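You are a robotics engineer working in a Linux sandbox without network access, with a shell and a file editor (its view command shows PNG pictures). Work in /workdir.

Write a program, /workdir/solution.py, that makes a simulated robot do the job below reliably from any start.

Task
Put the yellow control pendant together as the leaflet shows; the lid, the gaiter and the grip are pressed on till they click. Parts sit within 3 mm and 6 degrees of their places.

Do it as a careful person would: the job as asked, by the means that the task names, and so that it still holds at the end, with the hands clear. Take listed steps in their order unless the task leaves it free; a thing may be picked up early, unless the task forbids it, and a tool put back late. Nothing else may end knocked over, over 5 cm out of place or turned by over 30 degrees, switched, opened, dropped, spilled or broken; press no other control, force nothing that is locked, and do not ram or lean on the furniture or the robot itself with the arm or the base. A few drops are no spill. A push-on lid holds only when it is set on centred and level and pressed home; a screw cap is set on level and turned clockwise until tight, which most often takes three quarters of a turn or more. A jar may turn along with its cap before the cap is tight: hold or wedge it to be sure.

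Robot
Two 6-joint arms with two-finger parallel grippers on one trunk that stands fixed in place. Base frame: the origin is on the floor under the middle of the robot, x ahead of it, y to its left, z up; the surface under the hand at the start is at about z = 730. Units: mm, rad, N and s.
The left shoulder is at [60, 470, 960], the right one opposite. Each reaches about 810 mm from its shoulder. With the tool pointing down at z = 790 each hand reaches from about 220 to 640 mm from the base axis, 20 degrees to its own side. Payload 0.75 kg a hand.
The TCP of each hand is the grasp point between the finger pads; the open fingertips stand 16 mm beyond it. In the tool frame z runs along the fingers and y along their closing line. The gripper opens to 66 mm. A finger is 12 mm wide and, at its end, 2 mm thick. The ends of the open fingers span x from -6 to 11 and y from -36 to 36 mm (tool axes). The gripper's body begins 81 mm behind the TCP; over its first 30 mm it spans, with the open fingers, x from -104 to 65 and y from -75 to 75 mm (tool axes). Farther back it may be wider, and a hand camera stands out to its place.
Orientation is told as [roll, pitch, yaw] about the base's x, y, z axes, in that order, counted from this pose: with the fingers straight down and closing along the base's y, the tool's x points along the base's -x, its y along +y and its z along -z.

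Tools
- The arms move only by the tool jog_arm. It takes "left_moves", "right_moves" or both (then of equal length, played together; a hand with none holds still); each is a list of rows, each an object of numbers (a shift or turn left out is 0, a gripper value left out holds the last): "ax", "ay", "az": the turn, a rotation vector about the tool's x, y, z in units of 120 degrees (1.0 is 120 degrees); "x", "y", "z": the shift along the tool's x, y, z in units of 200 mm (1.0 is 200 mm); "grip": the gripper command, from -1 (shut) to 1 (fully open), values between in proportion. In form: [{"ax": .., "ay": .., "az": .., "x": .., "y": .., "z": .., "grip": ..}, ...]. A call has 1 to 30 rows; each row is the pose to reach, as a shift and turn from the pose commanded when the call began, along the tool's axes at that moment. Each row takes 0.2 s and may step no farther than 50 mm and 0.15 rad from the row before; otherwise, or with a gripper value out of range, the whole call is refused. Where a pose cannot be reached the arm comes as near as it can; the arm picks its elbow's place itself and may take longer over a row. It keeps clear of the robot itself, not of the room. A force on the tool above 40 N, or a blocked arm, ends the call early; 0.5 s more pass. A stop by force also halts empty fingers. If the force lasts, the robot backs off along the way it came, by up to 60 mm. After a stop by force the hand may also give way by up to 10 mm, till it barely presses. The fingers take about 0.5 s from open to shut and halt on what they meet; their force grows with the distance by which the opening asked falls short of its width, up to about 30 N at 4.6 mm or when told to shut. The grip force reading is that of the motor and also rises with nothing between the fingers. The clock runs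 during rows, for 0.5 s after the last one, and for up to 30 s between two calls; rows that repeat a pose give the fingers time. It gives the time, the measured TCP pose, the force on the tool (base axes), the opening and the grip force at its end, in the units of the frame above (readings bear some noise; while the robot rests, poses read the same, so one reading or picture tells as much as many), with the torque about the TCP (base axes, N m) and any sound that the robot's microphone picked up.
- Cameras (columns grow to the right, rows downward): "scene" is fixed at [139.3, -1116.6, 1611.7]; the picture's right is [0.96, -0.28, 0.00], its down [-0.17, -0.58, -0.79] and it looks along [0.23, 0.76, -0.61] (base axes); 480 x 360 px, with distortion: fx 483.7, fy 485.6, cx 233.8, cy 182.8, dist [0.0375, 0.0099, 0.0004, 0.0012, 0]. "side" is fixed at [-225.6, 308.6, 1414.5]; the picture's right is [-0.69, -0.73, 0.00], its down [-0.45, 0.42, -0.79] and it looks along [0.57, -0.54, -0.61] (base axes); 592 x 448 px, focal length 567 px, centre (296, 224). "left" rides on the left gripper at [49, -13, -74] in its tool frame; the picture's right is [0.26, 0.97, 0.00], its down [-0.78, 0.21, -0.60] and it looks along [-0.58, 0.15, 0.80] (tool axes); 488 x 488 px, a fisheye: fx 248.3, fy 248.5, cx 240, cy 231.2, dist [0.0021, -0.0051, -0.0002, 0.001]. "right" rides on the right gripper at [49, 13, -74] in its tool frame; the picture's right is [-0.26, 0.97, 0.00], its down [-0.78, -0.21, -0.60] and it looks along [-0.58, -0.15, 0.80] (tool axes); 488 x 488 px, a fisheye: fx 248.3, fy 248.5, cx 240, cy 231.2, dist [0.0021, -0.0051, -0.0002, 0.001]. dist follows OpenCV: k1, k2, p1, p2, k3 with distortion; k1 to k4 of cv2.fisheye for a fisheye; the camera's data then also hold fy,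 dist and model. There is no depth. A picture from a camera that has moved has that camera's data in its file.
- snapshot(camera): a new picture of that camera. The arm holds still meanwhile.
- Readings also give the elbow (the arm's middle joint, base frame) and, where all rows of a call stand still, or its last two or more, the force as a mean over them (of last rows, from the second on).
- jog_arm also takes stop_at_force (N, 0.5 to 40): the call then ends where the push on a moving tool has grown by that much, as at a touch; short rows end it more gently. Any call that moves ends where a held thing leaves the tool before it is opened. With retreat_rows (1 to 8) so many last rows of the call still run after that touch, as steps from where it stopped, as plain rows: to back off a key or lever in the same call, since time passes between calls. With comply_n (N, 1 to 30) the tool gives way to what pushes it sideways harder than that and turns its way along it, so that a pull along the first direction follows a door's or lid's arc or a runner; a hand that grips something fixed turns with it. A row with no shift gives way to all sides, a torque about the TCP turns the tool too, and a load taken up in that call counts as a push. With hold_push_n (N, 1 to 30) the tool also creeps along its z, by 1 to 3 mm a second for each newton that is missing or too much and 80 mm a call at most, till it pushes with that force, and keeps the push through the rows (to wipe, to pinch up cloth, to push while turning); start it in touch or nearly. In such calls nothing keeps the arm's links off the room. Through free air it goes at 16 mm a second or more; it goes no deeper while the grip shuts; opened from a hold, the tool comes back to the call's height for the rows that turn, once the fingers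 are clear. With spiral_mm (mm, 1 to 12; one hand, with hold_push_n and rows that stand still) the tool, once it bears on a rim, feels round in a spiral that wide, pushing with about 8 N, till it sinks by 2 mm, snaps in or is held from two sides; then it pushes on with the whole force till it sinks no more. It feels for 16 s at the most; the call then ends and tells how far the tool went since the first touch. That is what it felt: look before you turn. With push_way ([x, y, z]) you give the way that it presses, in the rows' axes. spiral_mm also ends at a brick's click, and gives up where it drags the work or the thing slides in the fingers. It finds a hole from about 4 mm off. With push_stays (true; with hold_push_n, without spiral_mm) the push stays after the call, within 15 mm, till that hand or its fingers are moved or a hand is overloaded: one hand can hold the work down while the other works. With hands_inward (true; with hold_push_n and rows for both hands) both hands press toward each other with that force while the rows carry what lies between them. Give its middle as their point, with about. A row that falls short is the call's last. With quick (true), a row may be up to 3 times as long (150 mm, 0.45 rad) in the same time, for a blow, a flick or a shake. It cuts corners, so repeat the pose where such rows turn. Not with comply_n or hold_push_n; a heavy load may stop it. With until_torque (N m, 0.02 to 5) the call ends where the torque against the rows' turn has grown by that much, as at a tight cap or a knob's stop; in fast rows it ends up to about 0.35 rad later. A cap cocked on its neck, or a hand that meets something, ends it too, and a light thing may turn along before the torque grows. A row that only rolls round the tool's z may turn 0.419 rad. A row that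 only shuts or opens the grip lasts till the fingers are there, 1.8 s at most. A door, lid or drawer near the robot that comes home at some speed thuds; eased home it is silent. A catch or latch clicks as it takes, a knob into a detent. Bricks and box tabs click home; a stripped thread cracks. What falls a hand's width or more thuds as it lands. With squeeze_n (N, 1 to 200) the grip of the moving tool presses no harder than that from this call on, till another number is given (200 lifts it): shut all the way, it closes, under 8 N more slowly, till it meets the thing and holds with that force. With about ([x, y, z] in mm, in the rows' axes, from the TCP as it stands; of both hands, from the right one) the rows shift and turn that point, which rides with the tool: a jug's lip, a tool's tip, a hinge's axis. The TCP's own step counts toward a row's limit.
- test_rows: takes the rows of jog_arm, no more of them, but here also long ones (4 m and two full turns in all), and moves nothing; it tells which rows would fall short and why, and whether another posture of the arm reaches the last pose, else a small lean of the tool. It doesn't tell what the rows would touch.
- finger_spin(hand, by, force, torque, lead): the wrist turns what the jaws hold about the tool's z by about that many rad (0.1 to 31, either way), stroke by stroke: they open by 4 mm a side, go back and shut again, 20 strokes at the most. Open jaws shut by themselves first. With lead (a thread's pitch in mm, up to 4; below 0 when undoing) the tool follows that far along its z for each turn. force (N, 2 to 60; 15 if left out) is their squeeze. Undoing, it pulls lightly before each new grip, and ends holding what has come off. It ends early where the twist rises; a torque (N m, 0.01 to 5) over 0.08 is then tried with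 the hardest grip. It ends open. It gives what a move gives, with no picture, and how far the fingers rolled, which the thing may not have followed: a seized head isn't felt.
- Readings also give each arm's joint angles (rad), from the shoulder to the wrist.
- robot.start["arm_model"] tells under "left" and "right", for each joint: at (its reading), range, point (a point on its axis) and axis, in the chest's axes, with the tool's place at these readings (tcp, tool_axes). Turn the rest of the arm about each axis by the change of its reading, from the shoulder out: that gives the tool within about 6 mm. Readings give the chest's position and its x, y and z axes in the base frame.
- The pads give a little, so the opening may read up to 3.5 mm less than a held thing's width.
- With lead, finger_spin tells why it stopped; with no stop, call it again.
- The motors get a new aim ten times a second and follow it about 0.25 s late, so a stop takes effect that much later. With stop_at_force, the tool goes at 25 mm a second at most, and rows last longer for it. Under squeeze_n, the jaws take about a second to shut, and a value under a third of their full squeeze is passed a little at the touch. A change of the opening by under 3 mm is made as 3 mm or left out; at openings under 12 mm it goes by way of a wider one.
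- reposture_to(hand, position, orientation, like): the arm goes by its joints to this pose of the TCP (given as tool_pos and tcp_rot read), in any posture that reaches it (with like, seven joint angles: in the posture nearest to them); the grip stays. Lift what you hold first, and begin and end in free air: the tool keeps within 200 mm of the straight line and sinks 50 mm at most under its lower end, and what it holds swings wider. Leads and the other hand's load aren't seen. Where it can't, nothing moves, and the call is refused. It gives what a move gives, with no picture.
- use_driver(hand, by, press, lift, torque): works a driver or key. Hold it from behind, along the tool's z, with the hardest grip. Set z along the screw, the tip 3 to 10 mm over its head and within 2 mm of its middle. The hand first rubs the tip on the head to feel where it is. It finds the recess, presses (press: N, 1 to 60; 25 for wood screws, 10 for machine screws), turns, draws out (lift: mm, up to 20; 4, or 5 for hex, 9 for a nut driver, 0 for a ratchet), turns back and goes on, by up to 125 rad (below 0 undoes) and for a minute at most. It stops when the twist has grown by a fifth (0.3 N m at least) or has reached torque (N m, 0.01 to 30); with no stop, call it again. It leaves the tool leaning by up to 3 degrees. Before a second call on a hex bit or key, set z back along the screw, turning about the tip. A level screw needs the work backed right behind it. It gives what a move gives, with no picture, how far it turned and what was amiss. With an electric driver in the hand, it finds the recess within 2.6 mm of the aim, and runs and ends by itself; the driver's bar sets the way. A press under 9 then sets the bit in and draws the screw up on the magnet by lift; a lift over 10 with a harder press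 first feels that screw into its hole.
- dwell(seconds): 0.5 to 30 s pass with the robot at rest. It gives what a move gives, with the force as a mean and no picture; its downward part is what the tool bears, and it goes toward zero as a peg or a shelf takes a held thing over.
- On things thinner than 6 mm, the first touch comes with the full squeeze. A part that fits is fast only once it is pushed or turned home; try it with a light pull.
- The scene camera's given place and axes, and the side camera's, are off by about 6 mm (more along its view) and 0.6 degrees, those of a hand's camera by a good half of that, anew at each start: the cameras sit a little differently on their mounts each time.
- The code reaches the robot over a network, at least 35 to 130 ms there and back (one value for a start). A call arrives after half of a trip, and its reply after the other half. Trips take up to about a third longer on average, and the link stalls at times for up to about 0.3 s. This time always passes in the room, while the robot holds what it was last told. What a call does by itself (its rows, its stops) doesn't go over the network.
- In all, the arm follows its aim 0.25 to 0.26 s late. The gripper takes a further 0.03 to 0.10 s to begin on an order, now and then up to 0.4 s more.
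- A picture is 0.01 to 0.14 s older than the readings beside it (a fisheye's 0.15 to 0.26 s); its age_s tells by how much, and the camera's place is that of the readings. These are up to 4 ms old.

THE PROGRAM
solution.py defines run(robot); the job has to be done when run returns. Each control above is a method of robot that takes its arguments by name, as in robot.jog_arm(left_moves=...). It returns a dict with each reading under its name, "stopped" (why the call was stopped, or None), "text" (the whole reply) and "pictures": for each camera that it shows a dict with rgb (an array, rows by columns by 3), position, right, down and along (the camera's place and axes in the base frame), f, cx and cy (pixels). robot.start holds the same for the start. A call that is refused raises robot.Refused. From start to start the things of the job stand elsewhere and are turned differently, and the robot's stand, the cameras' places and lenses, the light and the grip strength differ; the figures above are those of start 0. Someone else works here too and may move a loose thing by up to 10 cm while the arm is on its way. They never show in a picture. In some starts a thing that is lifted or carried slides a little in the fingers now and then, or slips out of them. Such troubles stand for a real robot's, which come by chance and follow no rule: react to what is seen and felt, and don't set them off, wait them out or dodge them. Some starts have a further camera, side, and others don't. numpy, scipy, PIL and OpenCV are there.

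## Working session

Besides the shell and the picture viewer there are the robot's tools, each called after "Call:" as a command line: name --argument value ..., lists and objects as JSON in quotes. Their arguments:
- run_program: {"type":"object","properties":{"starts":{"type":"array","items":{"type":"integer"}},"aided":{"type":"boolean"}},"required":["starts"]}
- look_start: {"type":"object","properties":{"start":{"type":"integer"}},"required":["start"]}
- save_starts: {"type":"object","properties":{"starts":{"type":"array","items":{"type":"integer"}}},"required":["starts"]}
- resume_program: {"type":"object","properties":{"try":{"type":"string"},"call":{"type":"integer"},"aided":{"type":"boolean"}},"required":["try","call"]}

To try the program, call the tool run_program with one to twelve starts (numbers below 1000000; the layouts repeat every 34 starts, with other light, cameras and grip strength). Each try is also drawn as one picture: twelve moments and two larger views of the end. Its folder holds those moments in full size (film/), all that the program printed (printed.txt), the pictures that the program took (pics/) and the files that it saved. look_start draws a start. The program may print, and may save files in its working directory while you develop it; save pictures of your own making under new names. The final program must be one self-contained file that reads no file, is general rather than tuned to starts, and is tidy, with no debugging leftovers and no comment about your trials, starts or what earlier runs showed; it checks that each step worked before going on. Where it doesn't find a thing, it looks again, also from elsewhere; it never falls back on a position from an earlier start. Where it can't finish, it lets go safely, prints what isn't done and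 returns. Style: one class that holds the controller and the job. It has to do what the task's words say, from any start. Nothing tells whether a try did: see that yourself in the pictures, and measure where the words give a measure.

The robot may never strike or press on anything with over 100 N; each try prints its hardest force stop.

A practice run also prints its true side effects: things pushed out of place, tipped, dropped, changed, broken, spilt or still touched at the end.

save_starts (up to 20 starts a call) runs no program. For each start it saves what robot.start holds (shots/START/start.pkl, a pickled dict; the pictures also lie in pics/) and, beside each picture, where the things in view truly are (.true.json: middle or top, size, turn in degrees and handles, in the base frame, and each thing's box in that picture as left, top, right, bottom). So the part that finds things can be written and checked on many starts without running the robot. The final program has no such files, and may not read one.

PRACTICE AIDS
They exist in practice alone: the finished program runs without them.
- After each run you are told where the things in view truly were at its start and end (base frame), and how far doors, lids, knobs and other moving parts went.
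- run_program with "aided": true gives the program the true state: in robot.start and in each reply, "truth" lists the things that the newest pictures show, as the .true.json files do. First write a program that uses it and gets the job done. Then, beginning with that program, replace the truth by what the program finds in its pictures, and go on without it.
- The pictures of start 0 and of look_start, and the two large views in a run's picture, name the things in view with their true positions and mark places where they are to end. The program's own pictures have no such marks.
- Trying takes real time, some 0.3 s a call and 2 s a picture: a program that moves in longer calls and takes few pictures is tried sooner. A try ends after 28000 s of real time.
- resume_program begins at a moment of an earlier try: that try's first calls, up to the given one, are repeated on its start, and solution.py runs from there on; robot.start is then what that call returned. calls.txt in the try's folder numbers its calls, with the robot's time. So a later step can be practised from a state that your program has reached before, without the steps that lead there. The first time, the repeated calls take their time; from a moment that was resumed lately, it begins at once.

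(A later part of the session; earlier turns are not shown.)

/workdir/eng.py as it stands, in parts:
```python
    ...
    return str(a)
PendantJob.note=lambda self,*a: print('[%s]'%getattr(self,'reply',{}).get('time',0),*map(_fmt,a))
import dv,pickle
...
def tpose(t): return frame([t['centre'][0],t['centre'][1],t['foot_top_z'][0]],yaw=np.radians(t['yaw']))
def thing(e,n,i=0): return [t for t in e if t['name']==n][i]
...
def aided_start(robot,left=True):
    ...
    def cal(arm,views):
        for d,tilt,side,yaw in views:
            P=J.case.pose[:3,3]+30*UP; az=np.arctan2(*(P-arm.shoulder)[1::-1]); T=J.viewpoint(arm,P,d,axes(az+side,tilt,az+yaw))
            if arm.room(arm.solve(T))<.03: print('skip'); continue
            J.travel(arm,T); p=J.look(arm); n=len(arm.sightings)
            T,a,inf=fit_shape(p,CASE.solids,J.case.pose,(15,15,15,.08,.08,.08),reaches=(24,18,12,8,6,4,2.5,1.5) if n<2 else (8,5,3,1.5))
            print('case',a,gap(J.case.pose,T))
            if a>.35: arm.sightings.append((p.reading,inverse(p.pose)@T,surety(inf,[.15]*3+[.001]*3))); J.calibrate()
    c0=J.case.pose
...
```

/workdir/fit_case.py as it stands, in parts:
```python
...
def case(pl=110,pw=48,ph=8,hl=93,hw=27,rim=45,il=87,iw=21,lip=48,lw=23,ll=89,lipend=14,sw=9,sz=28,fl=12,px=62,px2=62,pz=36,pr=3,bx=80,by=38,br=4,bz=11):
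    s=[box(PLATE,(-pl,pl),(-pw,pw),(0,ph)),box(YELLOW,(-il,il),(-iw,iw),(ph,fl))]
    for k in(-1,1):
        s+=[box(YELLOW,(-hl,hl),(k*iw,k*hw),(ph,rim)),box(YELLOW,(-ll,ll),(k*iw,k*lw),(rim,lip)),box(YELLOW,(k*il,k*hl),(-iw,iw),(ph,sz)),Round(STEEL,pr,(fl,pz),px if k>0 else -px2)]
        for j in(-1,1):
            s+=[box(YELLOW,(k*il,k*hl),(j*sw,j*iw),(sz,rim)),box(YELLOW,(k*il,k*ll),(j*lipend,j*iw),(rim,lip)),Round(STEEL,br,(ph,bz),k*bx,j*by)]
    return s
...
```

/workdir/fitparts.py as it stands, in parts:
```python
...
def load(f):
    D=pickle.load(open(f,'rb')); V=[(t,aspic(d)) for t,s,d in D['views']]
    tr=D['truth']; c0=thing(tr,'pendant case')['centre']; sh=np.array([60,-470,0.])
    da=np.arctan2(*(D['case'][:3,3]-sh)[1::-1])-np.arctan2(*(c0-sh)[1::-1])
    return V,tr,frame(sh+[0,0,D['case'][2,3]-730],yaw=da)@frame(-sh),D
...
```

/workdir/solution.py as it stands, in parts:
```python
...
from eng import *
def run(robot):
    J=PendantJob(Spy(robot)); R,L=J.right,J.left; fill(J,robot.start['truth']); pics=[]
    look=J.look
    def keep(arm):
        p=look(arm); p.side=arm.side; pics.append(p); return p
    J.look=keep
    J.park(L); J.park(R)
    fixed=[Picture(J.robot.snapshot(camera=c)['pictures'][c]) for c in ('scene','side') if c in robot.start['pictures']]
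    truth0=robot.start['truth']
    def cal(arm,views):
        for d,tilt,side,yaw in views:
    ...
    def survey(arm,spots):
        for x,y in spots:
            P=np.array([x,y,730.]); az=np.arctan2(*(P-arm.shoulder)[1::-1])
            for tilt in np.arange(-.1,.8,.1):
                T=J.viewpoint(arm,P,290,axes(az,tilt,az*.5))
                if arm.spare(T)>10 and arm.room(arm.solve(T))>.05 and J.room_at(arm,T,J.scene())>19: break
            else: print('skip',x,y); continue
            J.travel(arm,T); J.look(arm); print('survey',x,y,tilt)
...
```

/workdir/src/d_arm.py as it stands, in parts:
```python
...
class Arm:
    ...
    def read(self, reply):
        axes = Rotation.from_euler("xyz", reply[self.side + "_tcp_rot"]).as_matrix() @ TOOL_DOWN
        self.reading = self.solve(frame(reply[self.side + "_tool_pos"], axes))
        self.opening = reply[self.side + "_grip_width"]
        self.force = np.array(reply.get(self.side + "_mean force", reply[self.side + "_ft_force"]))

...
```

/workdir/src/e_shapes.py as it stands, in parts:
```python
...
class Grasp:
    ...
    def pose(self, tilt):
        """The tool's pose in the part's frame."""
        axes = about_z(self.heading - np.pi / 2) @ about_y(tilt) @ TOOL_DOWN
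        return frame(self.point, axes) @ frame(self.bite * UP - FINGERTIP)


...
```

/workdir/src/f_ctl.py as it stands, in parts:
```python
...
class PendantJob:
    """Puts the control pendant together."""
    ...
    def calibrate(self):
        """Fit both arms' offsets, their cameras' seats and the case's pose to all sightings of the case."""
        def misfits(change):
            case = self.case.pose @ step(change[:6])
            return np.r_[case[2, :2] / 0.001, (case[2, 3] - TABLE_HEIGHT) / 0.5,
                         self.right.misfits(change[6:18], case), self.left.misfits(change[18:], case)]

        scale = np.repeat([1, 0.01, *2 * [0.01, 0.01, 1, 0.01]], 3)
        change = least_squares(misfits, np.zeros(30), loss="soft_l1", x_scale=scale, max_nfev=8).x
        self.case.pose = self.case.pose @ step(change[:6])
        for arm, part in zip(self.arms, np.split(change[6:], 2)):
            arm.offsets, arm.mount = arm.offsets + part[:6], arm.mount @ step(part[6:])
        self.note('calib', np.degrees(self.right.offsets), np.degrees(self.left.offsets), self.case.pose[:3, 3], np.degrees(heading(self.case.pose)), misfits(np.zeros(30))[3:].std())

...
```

Call:
run_program --starts '[36,38,41,44]' --aided true

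```text
start 36: the program ran to its end; ended at 79 s after 45 calls; force stops 0; side effects: none; picture: runs/019_start36/film.png
truly, at the start (base frame, mm): pendant case middle [520.0, -110.0, 754.0], turned -90.0 degrees; slot grommet middle [612.0, -73.0, 739.0], turned -49.0 degrees; damper ring middle [651.0, -321.0, 736.0], turned -82.0 degrees; slot grommet middle [359.0, -303.0, 739.0], turned -10.0 degrees; damper ring middle [670.0, -241.0, 736.0], turned 45.0 degrees; joystick board middle [497.0, 220.0, 778.0], turned 75.0 degrees; rubber keypad middle [540.0, -267.0, 744.0], turned 120.0 degrees; lid gasket middle [570.0, 138.0, 744.0], turned -108.0 degrees; clamp collar middle [361.0, -59.0, 734.0], turned 62.0 degrees; pendant lid middle [330.0, 95.0, 738.0], turned -92.0 degrees; stick gaiter middle [499.0, -431.0, 747.0], turned 147.0 degrees; stick grip middle [569.0, -460.0, 743.0], turned 162.0 degrees; wooden board rest middle [533.0, 149.0, 736.0], turned -108.0 degrees
truly, at the end (base frame, mm): pendant case middle [520.0, -110.0, 754.0], turned -90.0 degrees; slot grommet middle [612.0, -73.0, 739.0], turned -49.0 degrees; damper ring middle [651.0, -321.0, 736.0], turned -82.0 degrees; slot grommet middle [359.0, -303.0, 739.0], turned -10.0 degrees; damper ring middle [670.0, -241.0, 736.0], turned 45.0 degrees; joystick board middle [497.0, 220.0, 778.0], turned 75.0 degrees; rubber keypad middle [540.0, -267.0, 744.0], turned 120.0 degrees; lid gasket middle [570.0, 138.0, 744.0], turned -108.0 degrees; clamp collar middle [361.0, -59.0, 734.0], turned 62.0 degrees; pendant lid middle [330.0, 95.0, 738.0], turned -92.0 degrees; stick gaiter middle [499.0, -431.0, 747.0], turned 147.0 degrees; stick grip middle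 [569.0, -460.0, 743.0], turned 162.0 degrees; wooden board rest middle [533.0, 149.0, 736.0], turned -108.0 degrees
 -0.11 -1.03] [0. 0. 0. 0. 0. 0.] [ 519.83 -109.86  730.04] -91.1 0.95
[12.4] travel right [ 514.19 -129.65  899.62] 1 30.0
case 0.15 0.6716507567663148 [-0.91 -0.21  0.66 -0.01  0.02 -0.  ]
[16.5] calib [ 0.65  0.23  0.06 -1.72 -0.2  -1.07] [0. 0. 0. 0. 0. 0.] [ 519.89 -109.94  730.05] -91.1 0.806
[16.5] travel right [ 480.93 -155.23  865.98] 1 30.0
case 0 0.7115947345956707 [ 1.53  0.92 -2.82 -0.02  0.03  0.01]
[19.8] calib [ 0.68  0.65 -0.7  -2.29 -0.09 -3.71] [0. 0. 0. 0. 0. 0.] [ 524.   -110.73  729.77] -88.8 1.26
[19.8] travel right [ 543.49 -161.55  868.4 ] 1 30.0
case 0 0.6511582050524487 [ 0.75 -0.13 -0.1   0.01  0.01 -0.  ]
[24.4] calib [ 0.    0.45 -0.36 -2.28 -0.07 -2.57] [0. 0. 0. 0. 0. 0.] [ 526.71 -117.46  729.89] -90.6 1.56
[24.4] travel right [473.49 -84.46 863.99] 1 30.0
case 0.15 0.7728760496552969 [-0.8  -0.5   0.23 -0.    0.    0.  ]
[32.1] calib [ 0.    0.49 -0.45 -2.25  0.12 -2.82] [0. 0. 0. 0. 0. 0.] [ 525.98 -117.51  730.01] -90.3 1.58
[32.1] travel right [ 535.52 -181.39  863.11] 1 30.0
case 0.3 0.6790301768641059 [ 0.19 -0.47 -0.04 -0.01  0.   -0.  ]
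[40.5] calib [-0.    0.56 -0.59 -2.24  0.17 -3.11] [0. 0. 0. 0. 0. 0.] [ 526.21 -117.28  730.09] -90.1 1.47
[40.5] travel right [ 286.79 -124.48  939.82] 1 30.0
survey 290 -120 -0.1
[46.4] travel right [ 504.93 -151.16  934.58] 1 30.0
survey 540 -120 0.1
[48.9] travel right [ 538.11 -431.37  939.58] 1 30.0
survey 540 -420 -0.1
[51.8] travel right [ 288.72 -409.56  939.67] 1 30.0
survey 290 -400 -0.1
[54.5] travel right [ 330. -330.  950.] 1 30.0
[57.9] fingers left 0.742 [ 47.6  -15.05 -70.79]
[59.6] fingers left 0.727 [ 47.7  -14.93 -70.9 ]
[59.6] travel left [444.88   9.19 961.69] 1 30.0
case 0 0.700520092517808 [-10.58  -2.28  -6.04   0.06   0.04  -0.07]
[62.8] calib [ 0.01  0.56 -0.59 -2.24  0.16 -3.07] [-0.17 -0.28 -0.38 -0.28 -0.31 -0.17] [ 526.2  -117.18  730.08] -90.1 4.91
[62.8] travel left [404.22  -6.78 950.4 ] 1 30.0
case 0 0.7743477037691068 [ 2.09  1.07  3.89  0.07 -0.01 -0.09]
[66.3] calib [ 0.04  0.51 -0.52 -2.25  0.11 -2.74] [ 0.48  0.29 -0.65 -1.86 -0.54 -1.88] [ 526.08 -116.95  730.09] -90.5 1.8
[66.3] travel left [469.67  15.42 966.73] 1 30.0
case 0 0.7973550316660505 [-0.91 -1.66  0.96  0.01  0.    0.  ]
[71.9] calib [ 0.05  0.51 -0.52 -2.25  0.12 -2.79] [ 0.54  0.43 -0.76 -1.97 -0.62 -1.9 ] [ 525.94 -116.85  730.11] -90.4 1.75
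[71.9] travel left [504.15 164.62 936.25] 1 30.0
survey 540 130 0.1
[76.8] travel left [317.48 118.23 942.01] 1 30.0
survey 320 110 -0.1

start 38: the program ran to its end; ended at 76 s after 44 calls; force stops 0; side effects: none; picture: runs/019_start38/film.png
truly, at the start (base frame, mm): pendant case middle [449.0, -123.0, 754.0], turned 113.0 degrees; slot grommet middle [247.0, -259.0, 739.0], turned 48.0 degrees; damper ring middle [306.0, -55.0, 736.0], turned 170.0 degrees; slot grommet middle [409.0, -381.0, 739.0], turned 22.0 degrees; damper ring middle [509.0, -398.0, 736.0], turned -25.0 degrees; joystick board middle [476.0, 271.0, 773.0], turned -96.0 degrees; rubber keypad middle [397.0, -326.0, 744.0], turned -170.0 degrees; lid gasket middle [508.0, 151.0, 744.0], turned -115.0 degrees; clamp collar middle [333.0, -407.0, 734.0], turned -60.0 degrees; pendant lid middle [267.0, 94.0, 738.0], turned -94.0 degrees; stick gaiter middle [530.0, -313.0, 747.0], turned 83.0 degrees; stick grip middle [310.0, -98.0, 743.0], turned 42.0 degrees; wooden board rest middle [473.0, 167.0, 736.0], turned -115.0 degrees; pendant leaflet middle [689.0, -212.0, 863.0], turned -86.0 degrees
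truly, at the end (base frame, mm): pendant case middle [449.0, -123.0, 754.0], turned 113.0 degrees; slot grommet middle [247.0, -259.0, 739.0], turned 48.0 degrees; damper ring middle [306.0, -55.0, 736.0], turned 170.0 degrees; slot grommet middle [409.0, -381.0, 739.0], turned 22.0 degrees; damper ring middle [509.0, -398.0, 736.0], turned -25.0 degrees; joystick board middle [476.0, 271.0, 773.0], turned -96.0 degrees; rubber keypad middle [397.0, -326.0, 744.0], turned -170.0 degrees; lid gasket middle [508.0, 151.0, 744.0], turned -115.0 degrees; clamp collar middle [333.0, -407.0, 734.0], turned -60.0 degrees; pendant lid middle [267.0, 94.0, 738.0], turned -94.0 degrees; stick gaiter middle [530.0, -313.0, 747.0], turned 83.0 degrees; stick grip middle [310.0, -98.0, 743.0], turned 42.0 degrees; wooden board rest middle [473.0, 167.0, 736.0], turned -115.0 degrees; pendant leaflet middle [689.0, -212.0, 863.0], turned -86.0 degrees
 -0.09  0.23 -0.04  0.14] [0. 0. 0. 0. 0. 0.] [ 449.03 -123.05  729.97] 113.1 6.22
[10.8] travel right [ 462.63 -132.87  897.74] 1 30.0
case 0 0.6207001489784161 [-1.69  0.71  1.69  0.01  0.    0.06]
[15.1] calib [-0.11  0.01 -0.1   0.58 -0.12  1.31] [0. 0. 0. 0. 0. 0.] [ 449.34 -123.25  730.  ] 114.4 0.79
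[15.1] travel right [ 413.8  -174.47  861.88] 1 30.0
case 0 0.6614924952121582 [-1.25 -0.71 -1.78  0.   -0.02  0.02]
[18.3] calib [ 0.06  0.16 -0.37  0.32 -0.45  2.77] [0. 0. 0. 0. 0. 0.] [ 452.05 -121.4   729.79] 113.9 1.23
[18.3] travel right [ 470.53 -169.33  867.34] 1 30.0
case 0 0.6681575859823338 [-0.68  0.24  0.22 -0.01  0.01 -0.  ]
[22.8] calib [ 0.    0.12 -0.27  0.39 -0.33  3.16] [0. 0. 0. 0. 0. 0.] [ 450.99 -122.46  729.81] 113.4 1.28
[22.8] travel right [428.03 -80.67 869.16] 1 30.0
case 0 0.6847543419066265 [ 0.5  -0.03  0.8  -0.   -0.    0.  ]
[29.2] calib [-0.    0.22 -0.4   0.44 -0.17  2.95] [0. 0. 0. 0. 0. 0.] [ 450.51 -122.36  729.87] 113.6 1.32
[29.2] travel right [ 462.47 -181.3   863.02] 1 30.0
case 0.3 0.6806264171491634 [-0.64 -0.16  0.56 -0.    0.01  0.  ]
[37.9] calib [-0.    0.23 -0.41  0.44 -0.14  2.87] [0. 0. 0. 0. 0. 0.] [ 450.43 -122.46  729.87] 113.7 1.34
[37.9] travel right [ 284.74 -128.37  937.65] 1 30.0
survey 290 -120 -0.1
[43.5] travel right [ 502.6  -154.27  931.6 ] 1 30.0
survey 540 -120 0.1
[45.9] travel right [ 534.55 -433.92  937.34] 1 30.0
survey 540 -420 -0.1
[48.8] travel right [ 285.42 -412.45  937.46] 1 30.0
survey 290 -400 -0.1
[51.4] travel right [ 330. -330.  950.] 1 30.0
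[54.6] fingers left 0.758 [ 52.91 -13.63 -80.73]
[56.2] fingers left 0.779 [ 52.85 -13.78 -80.73]
[56.2] travel left [384.7    2.37 955.31] 1 30.0
case 0 0.7750685538382995 [-6.64 11.62  8.67  0.04  0.03 -0.03]
[59.3] calib [-0.01  0.22 -0.39  0.45 -0.14  2.9 ] [ 0.68  0.32  0.29  0.24  0.16 -0.12] [ 450.36 -122.55  729.92] 113.7 1.79
[59.3] travel left [346.68  -6.08 943.76] 1 30.0
case 0 0.721833951946355 [ 2.32 -1.92 -1.39  0.03  0.02 -0.  ]
[62.8] calib [ 0.    0.22 -0.39  0.45 -0.17  3.09] [ 0.47  0.52 -0.02  0.84  0.08 -0.24] [ 450.41 -122.39  729.87] 113.4 1.72
[62.8] travel left [404.98   6.52 958.2 ] 1 30.0
case 0 0.8541966987796544 [-1.24 -4.65  3.23  0.01  0.01  0.  ]
[68.3] calib [ 0.    0.21 -0.38  0.45 -0.2   3.26] [-0.03  0.59 -0.16  1.78  0.48 -0.72] [ 450.52 -122.31  729.79] 113.1 1.94
[68.3] travel left [508.84 161.24 926.67] 1 30.0
survey 540 130 0.1
[73.2] travel left [320.23 115.65 931.48] 1 30.0
survey 320 110 -0.1

start 41: the program ran to its end; ended at 75 s after 44 calls; force stops 0; side effects: none; picture: runs/019_start41/film.png
truly, at the start (base frame, mm): pendant case middle [429.0, -76.0, 754.0], turned -4.0 degrees; slot grommet middle [350.0, -382.0, 739.0], turned -72.0 degrees; damper ring middle [449.0, -186.0, 736.0], turned 13.0 degrees; slot grommet middle [407.0, -417.0, 739.0], turned -112.0 degrees; damper ring middle [558.0, -213.0, 736.0], turned 148.0 degrees; joystick board middle [420.0, 123.0, 779.0], turned -97.0 degrees; rubber keypad middle [296.0, -266.0, 744.0], turned 75.0 degrees; lid gasket middle [503.0, 113.0, 744.0], turned -97.0 degrees; clamp collar middle [472.0, -402.0, 734.0], turned -170.0 degrees; pendant lid middle [309.0, 120.0, 738.0], turned -83.0 degrees; stick gaiter middle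 [510.0, -289.0, 747.0], turned 4.0 degrees; stick grip middle [501.0, -169.0, 743.0], turned -29.0 degrees; wooden board rest middle [465.0, 118.0, 736.0], turned -97.0 degrees
truly, at the end (base frame, mm): pendant case middle [429.0, -76.0, 754.0], turned -4.0 degrees; slot grommet middle [350.0, -382.0, 739.0], turned -72.0 degrees; damper ring middle [449.0, -186.0, 736.0], turned 13.0 degrees; slot grommet middle [407.0, -417.0, 739.0], turned -112.0 degrees; damper ring middle [558.0, -213.0, 736.0], turned 148.0 degrees; joystick board middle [420.0, 123.0, 779.0], turned -97.0 degrees; rubber keypad middle [296.0, -266.0, 744.0], turned 75.0 degrees; lid gasket middle [503.0, 113.0, 744.0], turned -97.0 degrees; clamp collar middle [472.0, -402.0, 734.0], turned -170.0 degrees; pendant lid middle [309.0, 120.0, 738.0], turned -83.0 degrees; stick gaiter middle [510.0, -289.0, 747.0], turned 4.0 degrees; stick grip middle [501.0, -169.0, 743.0], turned -29.0 degrees; wooden board rest middle [465.0, 118.0, 736.0], turned -97.0 degrees
.03]
[10.7] calib [-0.06  0.28 -0.04 -0.63 -0.24 -0.38] [0. 0. 0. 0. 0. 0.] [428.8  -75.99 730.1 ] -4.42 1.97
[10.7] travel right [443.85 -83.34 901.96] 1 30.0
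case 0 0.575274274682244 [ 0.12  0.47 -0.27  0.02  0.02 -0.01]
[14.7] calib [ 0.67 -0.05  0.5  -1.71 -0.45 -0.12] [0. 0. 0. 0. 0. 0.] [428.05 -77.32 730.03] -4.87 0.405
[14.7] travel right [ 396.91 -132.36  865.88] 1 30.0
case 0 0.6890539170589305 [-0.61  0.59 -2.49  0.   -0.02 -0.01]
[18.0] calib [ 0.3   0.44 -0.4  -1.67 -0.28  1.1 ] [0. 0. 0. 0. 0. 0.] [432.83 -77.2  729.89] -6.53 1.31
[18.0] travel right [ 456.64 -125.74  870.5 ] 1 30.0
case 0 0.680389840582613 [ 0.31 -0.99  0.09 -0.01  0.01  0.  ]
[22.4] calib [-0.    0.26 -0.11 -1.68 -0.17  0.27] [0. 0. 0. 0. 0. 0.] [433.38 -80.73 730.04] -5.97 1.38
[22.4] travel right [405.14 -38.85 872.61] 1 30.0
case 0 0.7868933102054473 [-0.21  1.54  0.12  0.01  0.    0.  ]
[28.7] calib [-0.    0.24 -0.09 -1.7   0.01 -0.19] [0. 0. 0. 0. 0. 0.] [432.48 -81.18 730.07] -5.47 1.58
[28.7] travel right [ 449.99 -141.89  866.13] 1 30.0
case 0.3 0.6568215507837036 [ 0.16 -0.54  0.51 -0.    0.01 -0.  ]
[37.4] calib [ 0.    0.22 -0.1  -1.72  0.08 -0.52] [0. 0. 0. 0. 0. 0.] [432.41 -81.43 730.28] -5.13 1.63
[37.4] travel right [ 285.96 -127.49  941.77] 1 30.0
survey 290 -120 -0.1
[42.7] travel right [ 503.32 -154.17  935.92] 1 30.0
survey 540 -120 0.1
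[45.2] travel right [ 536.09 -433.82  941.45] 1 30.0
survey 540 -420 -0.1
[48.0] travel right [ 286.94 -412.17  941.56] 1 30.0
survey 290 -400 -0.1
[50.6] travel right [ 330. -330.  950.] 1 30.0
[53.8] fingers left 0.765 [ 46.32 -12.33 -72.45]
[55.3] fingers left 0.629 [ 46.38 -12.4  -72.57]
[55.3] travel left [358.74  49.81 959.78] 1 30.0
case 0 0.6998296108148363 [-9.35 -0.66  1.04 -0.04  0.02  0.03]
[58.5] calib [ 0.02  0.21 -0.09 -1.72  0.09 -0.57] [ 0.42  0.14 -0.22  0.37 -0.27  0.15] [432.19 -81.35 730.36] -5.01 2.84
[58.5] travel left [318.66  34.86 950.47] 1 30.0
case 0 0.7126831259587376 [ 0.02  7.32  1.05 -0.03  0.01  0.03]
[62.0] calib [ 0.06  0.2  -0.1  -1.73  0.1  -0.67] [ 0.11  0.56 -0.54  1.   -0.79  0.63] [431.95 -81.09 730.55] -4.77 1.75
[62.0] travel left [384.49  56.93 963.76] 1 30.0
case 0 0.7252366114128539 [ 6.8  -0.34 -0.59 -0.02 -0.05  0.03]
[67.2] calib [ 0.12  0.23 -0.12 -1.73  0.08 -0.53] [-0.37  0.99 -0.91  1.88 -0.44  0.4 ] [431.75 -80.65 730.28] -5.03 1.95
[67.2] travel left [518.79 149.72 938.21] 1 30.0
survey 540 130 0.0
[72.1] travel left [314.56 115.95 940.06] 1 30.0
survey 320 110 -0.1

start 44: the program ran to its end; ended at 78 s after 44 calls; force stops 0; side effects: none; picture: runs/019_start44/film.png
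truly, at the start (base frame, mm): pendant case middle [496.0, -130.0, 754.0], turned -87.0 degrees; slot grommet middle [491.0, -416.0, 739.0], turned 8.0 degrees; damper ring middle [599.0, -253.0, 736.0], turned -11.0 degrees; slot grommet middle [353.0, -221.0, 739.0], turned 49.0 degrees; damper ring middle [429.0, -342.0, 736.0], turned 112.0 degrees; joystick board middle [555.0, 231.0, 776.0], turned 69.0 degrees; rubber keypad middle [568.0, -380.0, 744.0], turned 6.0 degrees; lid gasket middle [655.0, 164.0, 744.0], turned -83.0 degrees; clamp collar middle [374.0, -145.0, 734.0], turned 104.0 degrees; pendant lid middle [366.0, 126.0, 738.0], turned 65.0 degrees; stick gaiter middle [442.0, -286.0, 747.0], turned -168.0 degrees; stick grip middle [417.0, -394.0, 743.0], turned -29.0 degrees
truly, at the end (base frame, mm): pendant case middle [496.0, -130.0, 754.0], turned -87.0 degrees; slot grommet middle [491.0, -416.0, 739.0], turned 8.0 degrees; damper ring middle [599.0, -253.0, 736.0], turned -11.0 degrees; slot grommet middle [353.0, -221.0, 739.0], turned 49.0 degrees; damper ring middle [429.0, -342.0, 736.0], turned 112.0 degrees; joystick board middle [555.0, 231.0, 776.0], turned 69.0 degrees; rubber keypad middle [568.0, -380.0, 744.0], turned 6.0 degrees; lid gasket middle [655.0, 164.0, 744.0], turned -83.0 degrees; clamp collar middle [374.0, -145.0, 734.0], turned 104.0 degrees; pendant lid middle [366.0, 126.0, 738.0], turned 65.0 degrees; stick gaiter middle [442.0, -286.0, 747.0], turned -168.0 degrees; stick grip middle [417.0, -394.0, 743.0], turned -29.0 degrees; wooden board rest middle [617.0, 160.0, 736.0], turned -83.0 degrees
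 [ 0.05  0.06 -0.21 -0.15 -0.34 -0.16] [0. 0. 0. 0. 0. 0.] [ 495.86 -130.06  730.08] -87.2 2.78
[11.5] travel right [ 512.53 -135.84  897.45] 1 30.0
case 0 0.6908481447546917 [ 2.05 -2.33  2.48 -0.04  0.   -0.01]
[15.6] calib [ 0.26  0.29 -0.32 -0.38 -0.68 -0.25] [0. 0. 0. 0. 0. 0.] [ 495.81 -130.14  730.18] -87.3 1.62
[15.6] travel right [ 462.44 -177.97  864.41] 1 30.0
case 0 0.7454087492833957 [ 0.86  3.67 -4.34 -0.02  0.02  0.01]
[19.1] calib [ 0.73 -0.06  0.32 -1.12 -1.54 -0.27] [0. 0. 0. 0. 0. 0.] [ 497.6  -129.18  729.93] -86.7 2.07
[19.1] travel right [ 513.87 -184.38  864.73] 1 30.0
case 0 0.7002994290833011 [-0.55  0.29  0.94 -0.   -0.   -0.  ]
[23.6] calib [ 0.    0.33 -0.33 -1.12 -1.68 -0.8 ] [0. 0. 0. 0. 0. 0.] [ 505.29 -132.73  729.85] -87.0 1.34
[23.6] travel right [485.78 -83.15 867.  ] 1 30.0
case 0 0.7532557755149412 [-0.7  -0.36  0.1  -0.    0.    0.  ]
[30.3] calib [ 0.    0.26 -0.25 -1.12 -1.64 -0.77] [0. 0. 0. 0. 0. 0.] [ 504.77 -132.8   729.85] -87.0 1.4
[30.3] travel right [ 508.04 -197.14  861.09] 1 30.0
case 0.3 0.6892512078015637 [ 0.67  0.65  0.06  0.   -0.   -0.  ]
[39.2] calib [-0.    0.2  -0.18 -1.11 -1.58 -0.68] [0. 0. 0. 0. 0. 0.] [ 504.41 -133.18  729.85] -87.1 1.45
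[39.2] travel right [ 291.07 -128.56  937.71] 1 30.0
survey 290 -120 -0.1
[45.0] travel right [ 508.73 -155.64  932.41] 1 30.0
survey 540 -120 0.1
[47.5] travel right [ 540.18 -436.81  937.2 ] 1 30.0
survey 540 -420 -0.1
[50.5] travel right [ 291.31 -414.8   937.35] 1 30.0
survey 290 -400 -0.1
[53.3] travel right [ 330. -330.  950.] 1 30.0
[56.7] fingers left 0.765 [ 51.38 -15.07 -76.97]
[58.3] fingers left 0.766 [ 51.5  -14.88 -77.18]
[58.3] travel left [431.38  -9.01 957.75] 1 30.0
case 0 0.7569366168333554 [10.29 -1.34 11.17 -0.01 -0.06  0.07]
[61.6] calib [-0.01  0.2  -0.17 -1.12 -1.57 -0.71] [0.34 0.38 0.41 0.24 0.29 0.07] [ 504.39 -133.29  729.89] -87.1 5.67
[61.6] travel left [392.19 -20.37 945.81] 1 30.0
case 0 0.6886557945916278 [ 1.56 -2.7  -3.7  -0.02 -0.07  0.06]
[65.2] calib [ 0.09  0.23 -0.17 -1.13 -1.58 -0.99] [0.09 0.67 0.15 1.46 0.34 1.55] [ 503.85 -132.76  729.77] -86.5 2.57
[65.2] travel left [451.27  -3.8  961.16] 1 30.0
case 0 0.7722088220834948 [-0.59 -0.02 -1.73  0.01 -0.01  0.01]
[70.5] calib [ 0.21  0.26 -0.18 -1.13 -1.58 -1.01] [ 0.2   0.73 -0.32  1.05  1.01  2.56] [ 503.09 -131.76  729.55] -86.6 1.9
[70.5] travel left [507.79 161.26 930.28] 1 30.0
survey 540 130 0.1
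[75.5] travel left [319.69 115.3  935.18] 1 30.0
survey 320 110 -0.1
```

```bash
cd /workdir
python - <<'E'
p='src/f_ctl.py'; s=open(p).read()
s=s.replace('least_squares(misfits, np.zeros(30), loss="soft_l1", x_scale=scale, max_nfev=8).x','least_squares(misfits, np.zeros(30), x_scale=scale, ftol=1e-3, max_nfev=20).x')
open(p,'w').write(s)
p='eng.py'; s=open(p).read()
s=s.replace("PendantJob.note=lambda self,*a: print('[%s]'%getattr(self,'reply',{}).get('time',0),*map(_fmt,a))",
"""import builtins
LOG=[None]
def tolog():
    LOG[0]=open('log.txt','w',buffering=1)
def log(*a,**k): builtins.print(*a,file=LOG[0],**k)
def print(*a,**k): log(*a,**k)
PendantJob.note=lambda self,*a: log('[%s]'%getattr(self,'reply',{}).get('time',0),*map(_fmt,a))""")
open(p,'w').write(s)
s=open('solution.py').read()
s=s.replace("def run(robot):\n","def run(robot):\n    tolog()\n").replace("[.15]*3+[.001]*3","[.2]*3+[.0015]*3")
open('solution.py','w').write(s)
E
cat > t11.py <<'E'
from eng import *
import time
for f in sorted(glob.glob('runs/019*/survey.pkl')):
    D=pickle.load(open(f,'rb'))
    class R: pass
    r=R(); r.start=pickle.load(open('shots/0/start.pkl','rb')); J=PendantJob(r)
    for a,d in zip(J.arms,D['arms']): a.__dict__=d; a.offsets=a.offsets*0
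    J.case.pose=tpose(thing(D['truth'],'pendant case')); print(J.case.pose[:3,3])
    t=time.time(); J.calibrate(); J.calibrate(); print(time.time()-t)
E
python t11.py
```

```text
[ 520. -110.  730.]
[0] calib [ 0.61  0.57 -0.63 -2.26  0.03 -2.99] [ 0.74  0.03 -0.53 -2.17  0.18 -3.54] [ 523.26 -111.76  729.57] -89.5 1.46
[0] calib [ 0.61  0.57 -0.63 -2.26  0.03 -2.99] [ 0.74  0.03 -0.54 -2.17  0.18 -3.54] [ 523.26 -111.77  729.57] -89.5 1.46
0.1300511360168457
[ 449. -123.  730.]
[0] calib [-0.34  0.26 -0.44  0.45 -0.22  2.79] [-0.56  1.54 -1.7   3.26  1.38 -2.55] [ 452.89 -124.49  729.4 ] 113.5 1.25
[0] calib [-0.34  0.26 -0.44  0.45 -0.22  2.79] [-0.56  1.54 -1.7   3.26  1.38 -2.55] [ 452.89 -124.49  729.4 ] 113.5 1.25
0.1757831573486328
[429. -76. 730.]
[0] calib [ 0.93  0.22 -0.11 -1.68 -0.01 -0.73] [-1.24  0.22 -0.55  3.6   0.87 -2.24] [426.4  -74.77 729.76] -4.02 1.53
[0] calib [ 0.93  0.22 -0.11 -1.68 -0.01 -0.73] [-1.24  0.22 -0.55  3.6   0.87 -2.24] [426.4  -74.77 729.76] -4.02 1.53
0.1939706802368164
[ 496. -130.  730.]
[0] calib [ 1.12  0.29 -0.24 -1.16 -1.7  -0.52] [ 0.66 -0.12  0.36  0.2   2.04  4.16] [ 498.6  -124.38  729.1 ] -86.2 1.43
[0] calib [ 1.12  0.29 -0.24 -1.16 -1.7  -0.52] [ 0.66 -0.12  0.36  0.2   2.04  4.16] [ 498.6  -124.38  729.1 ] -86.2 1.43
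0.17893290519714355
```

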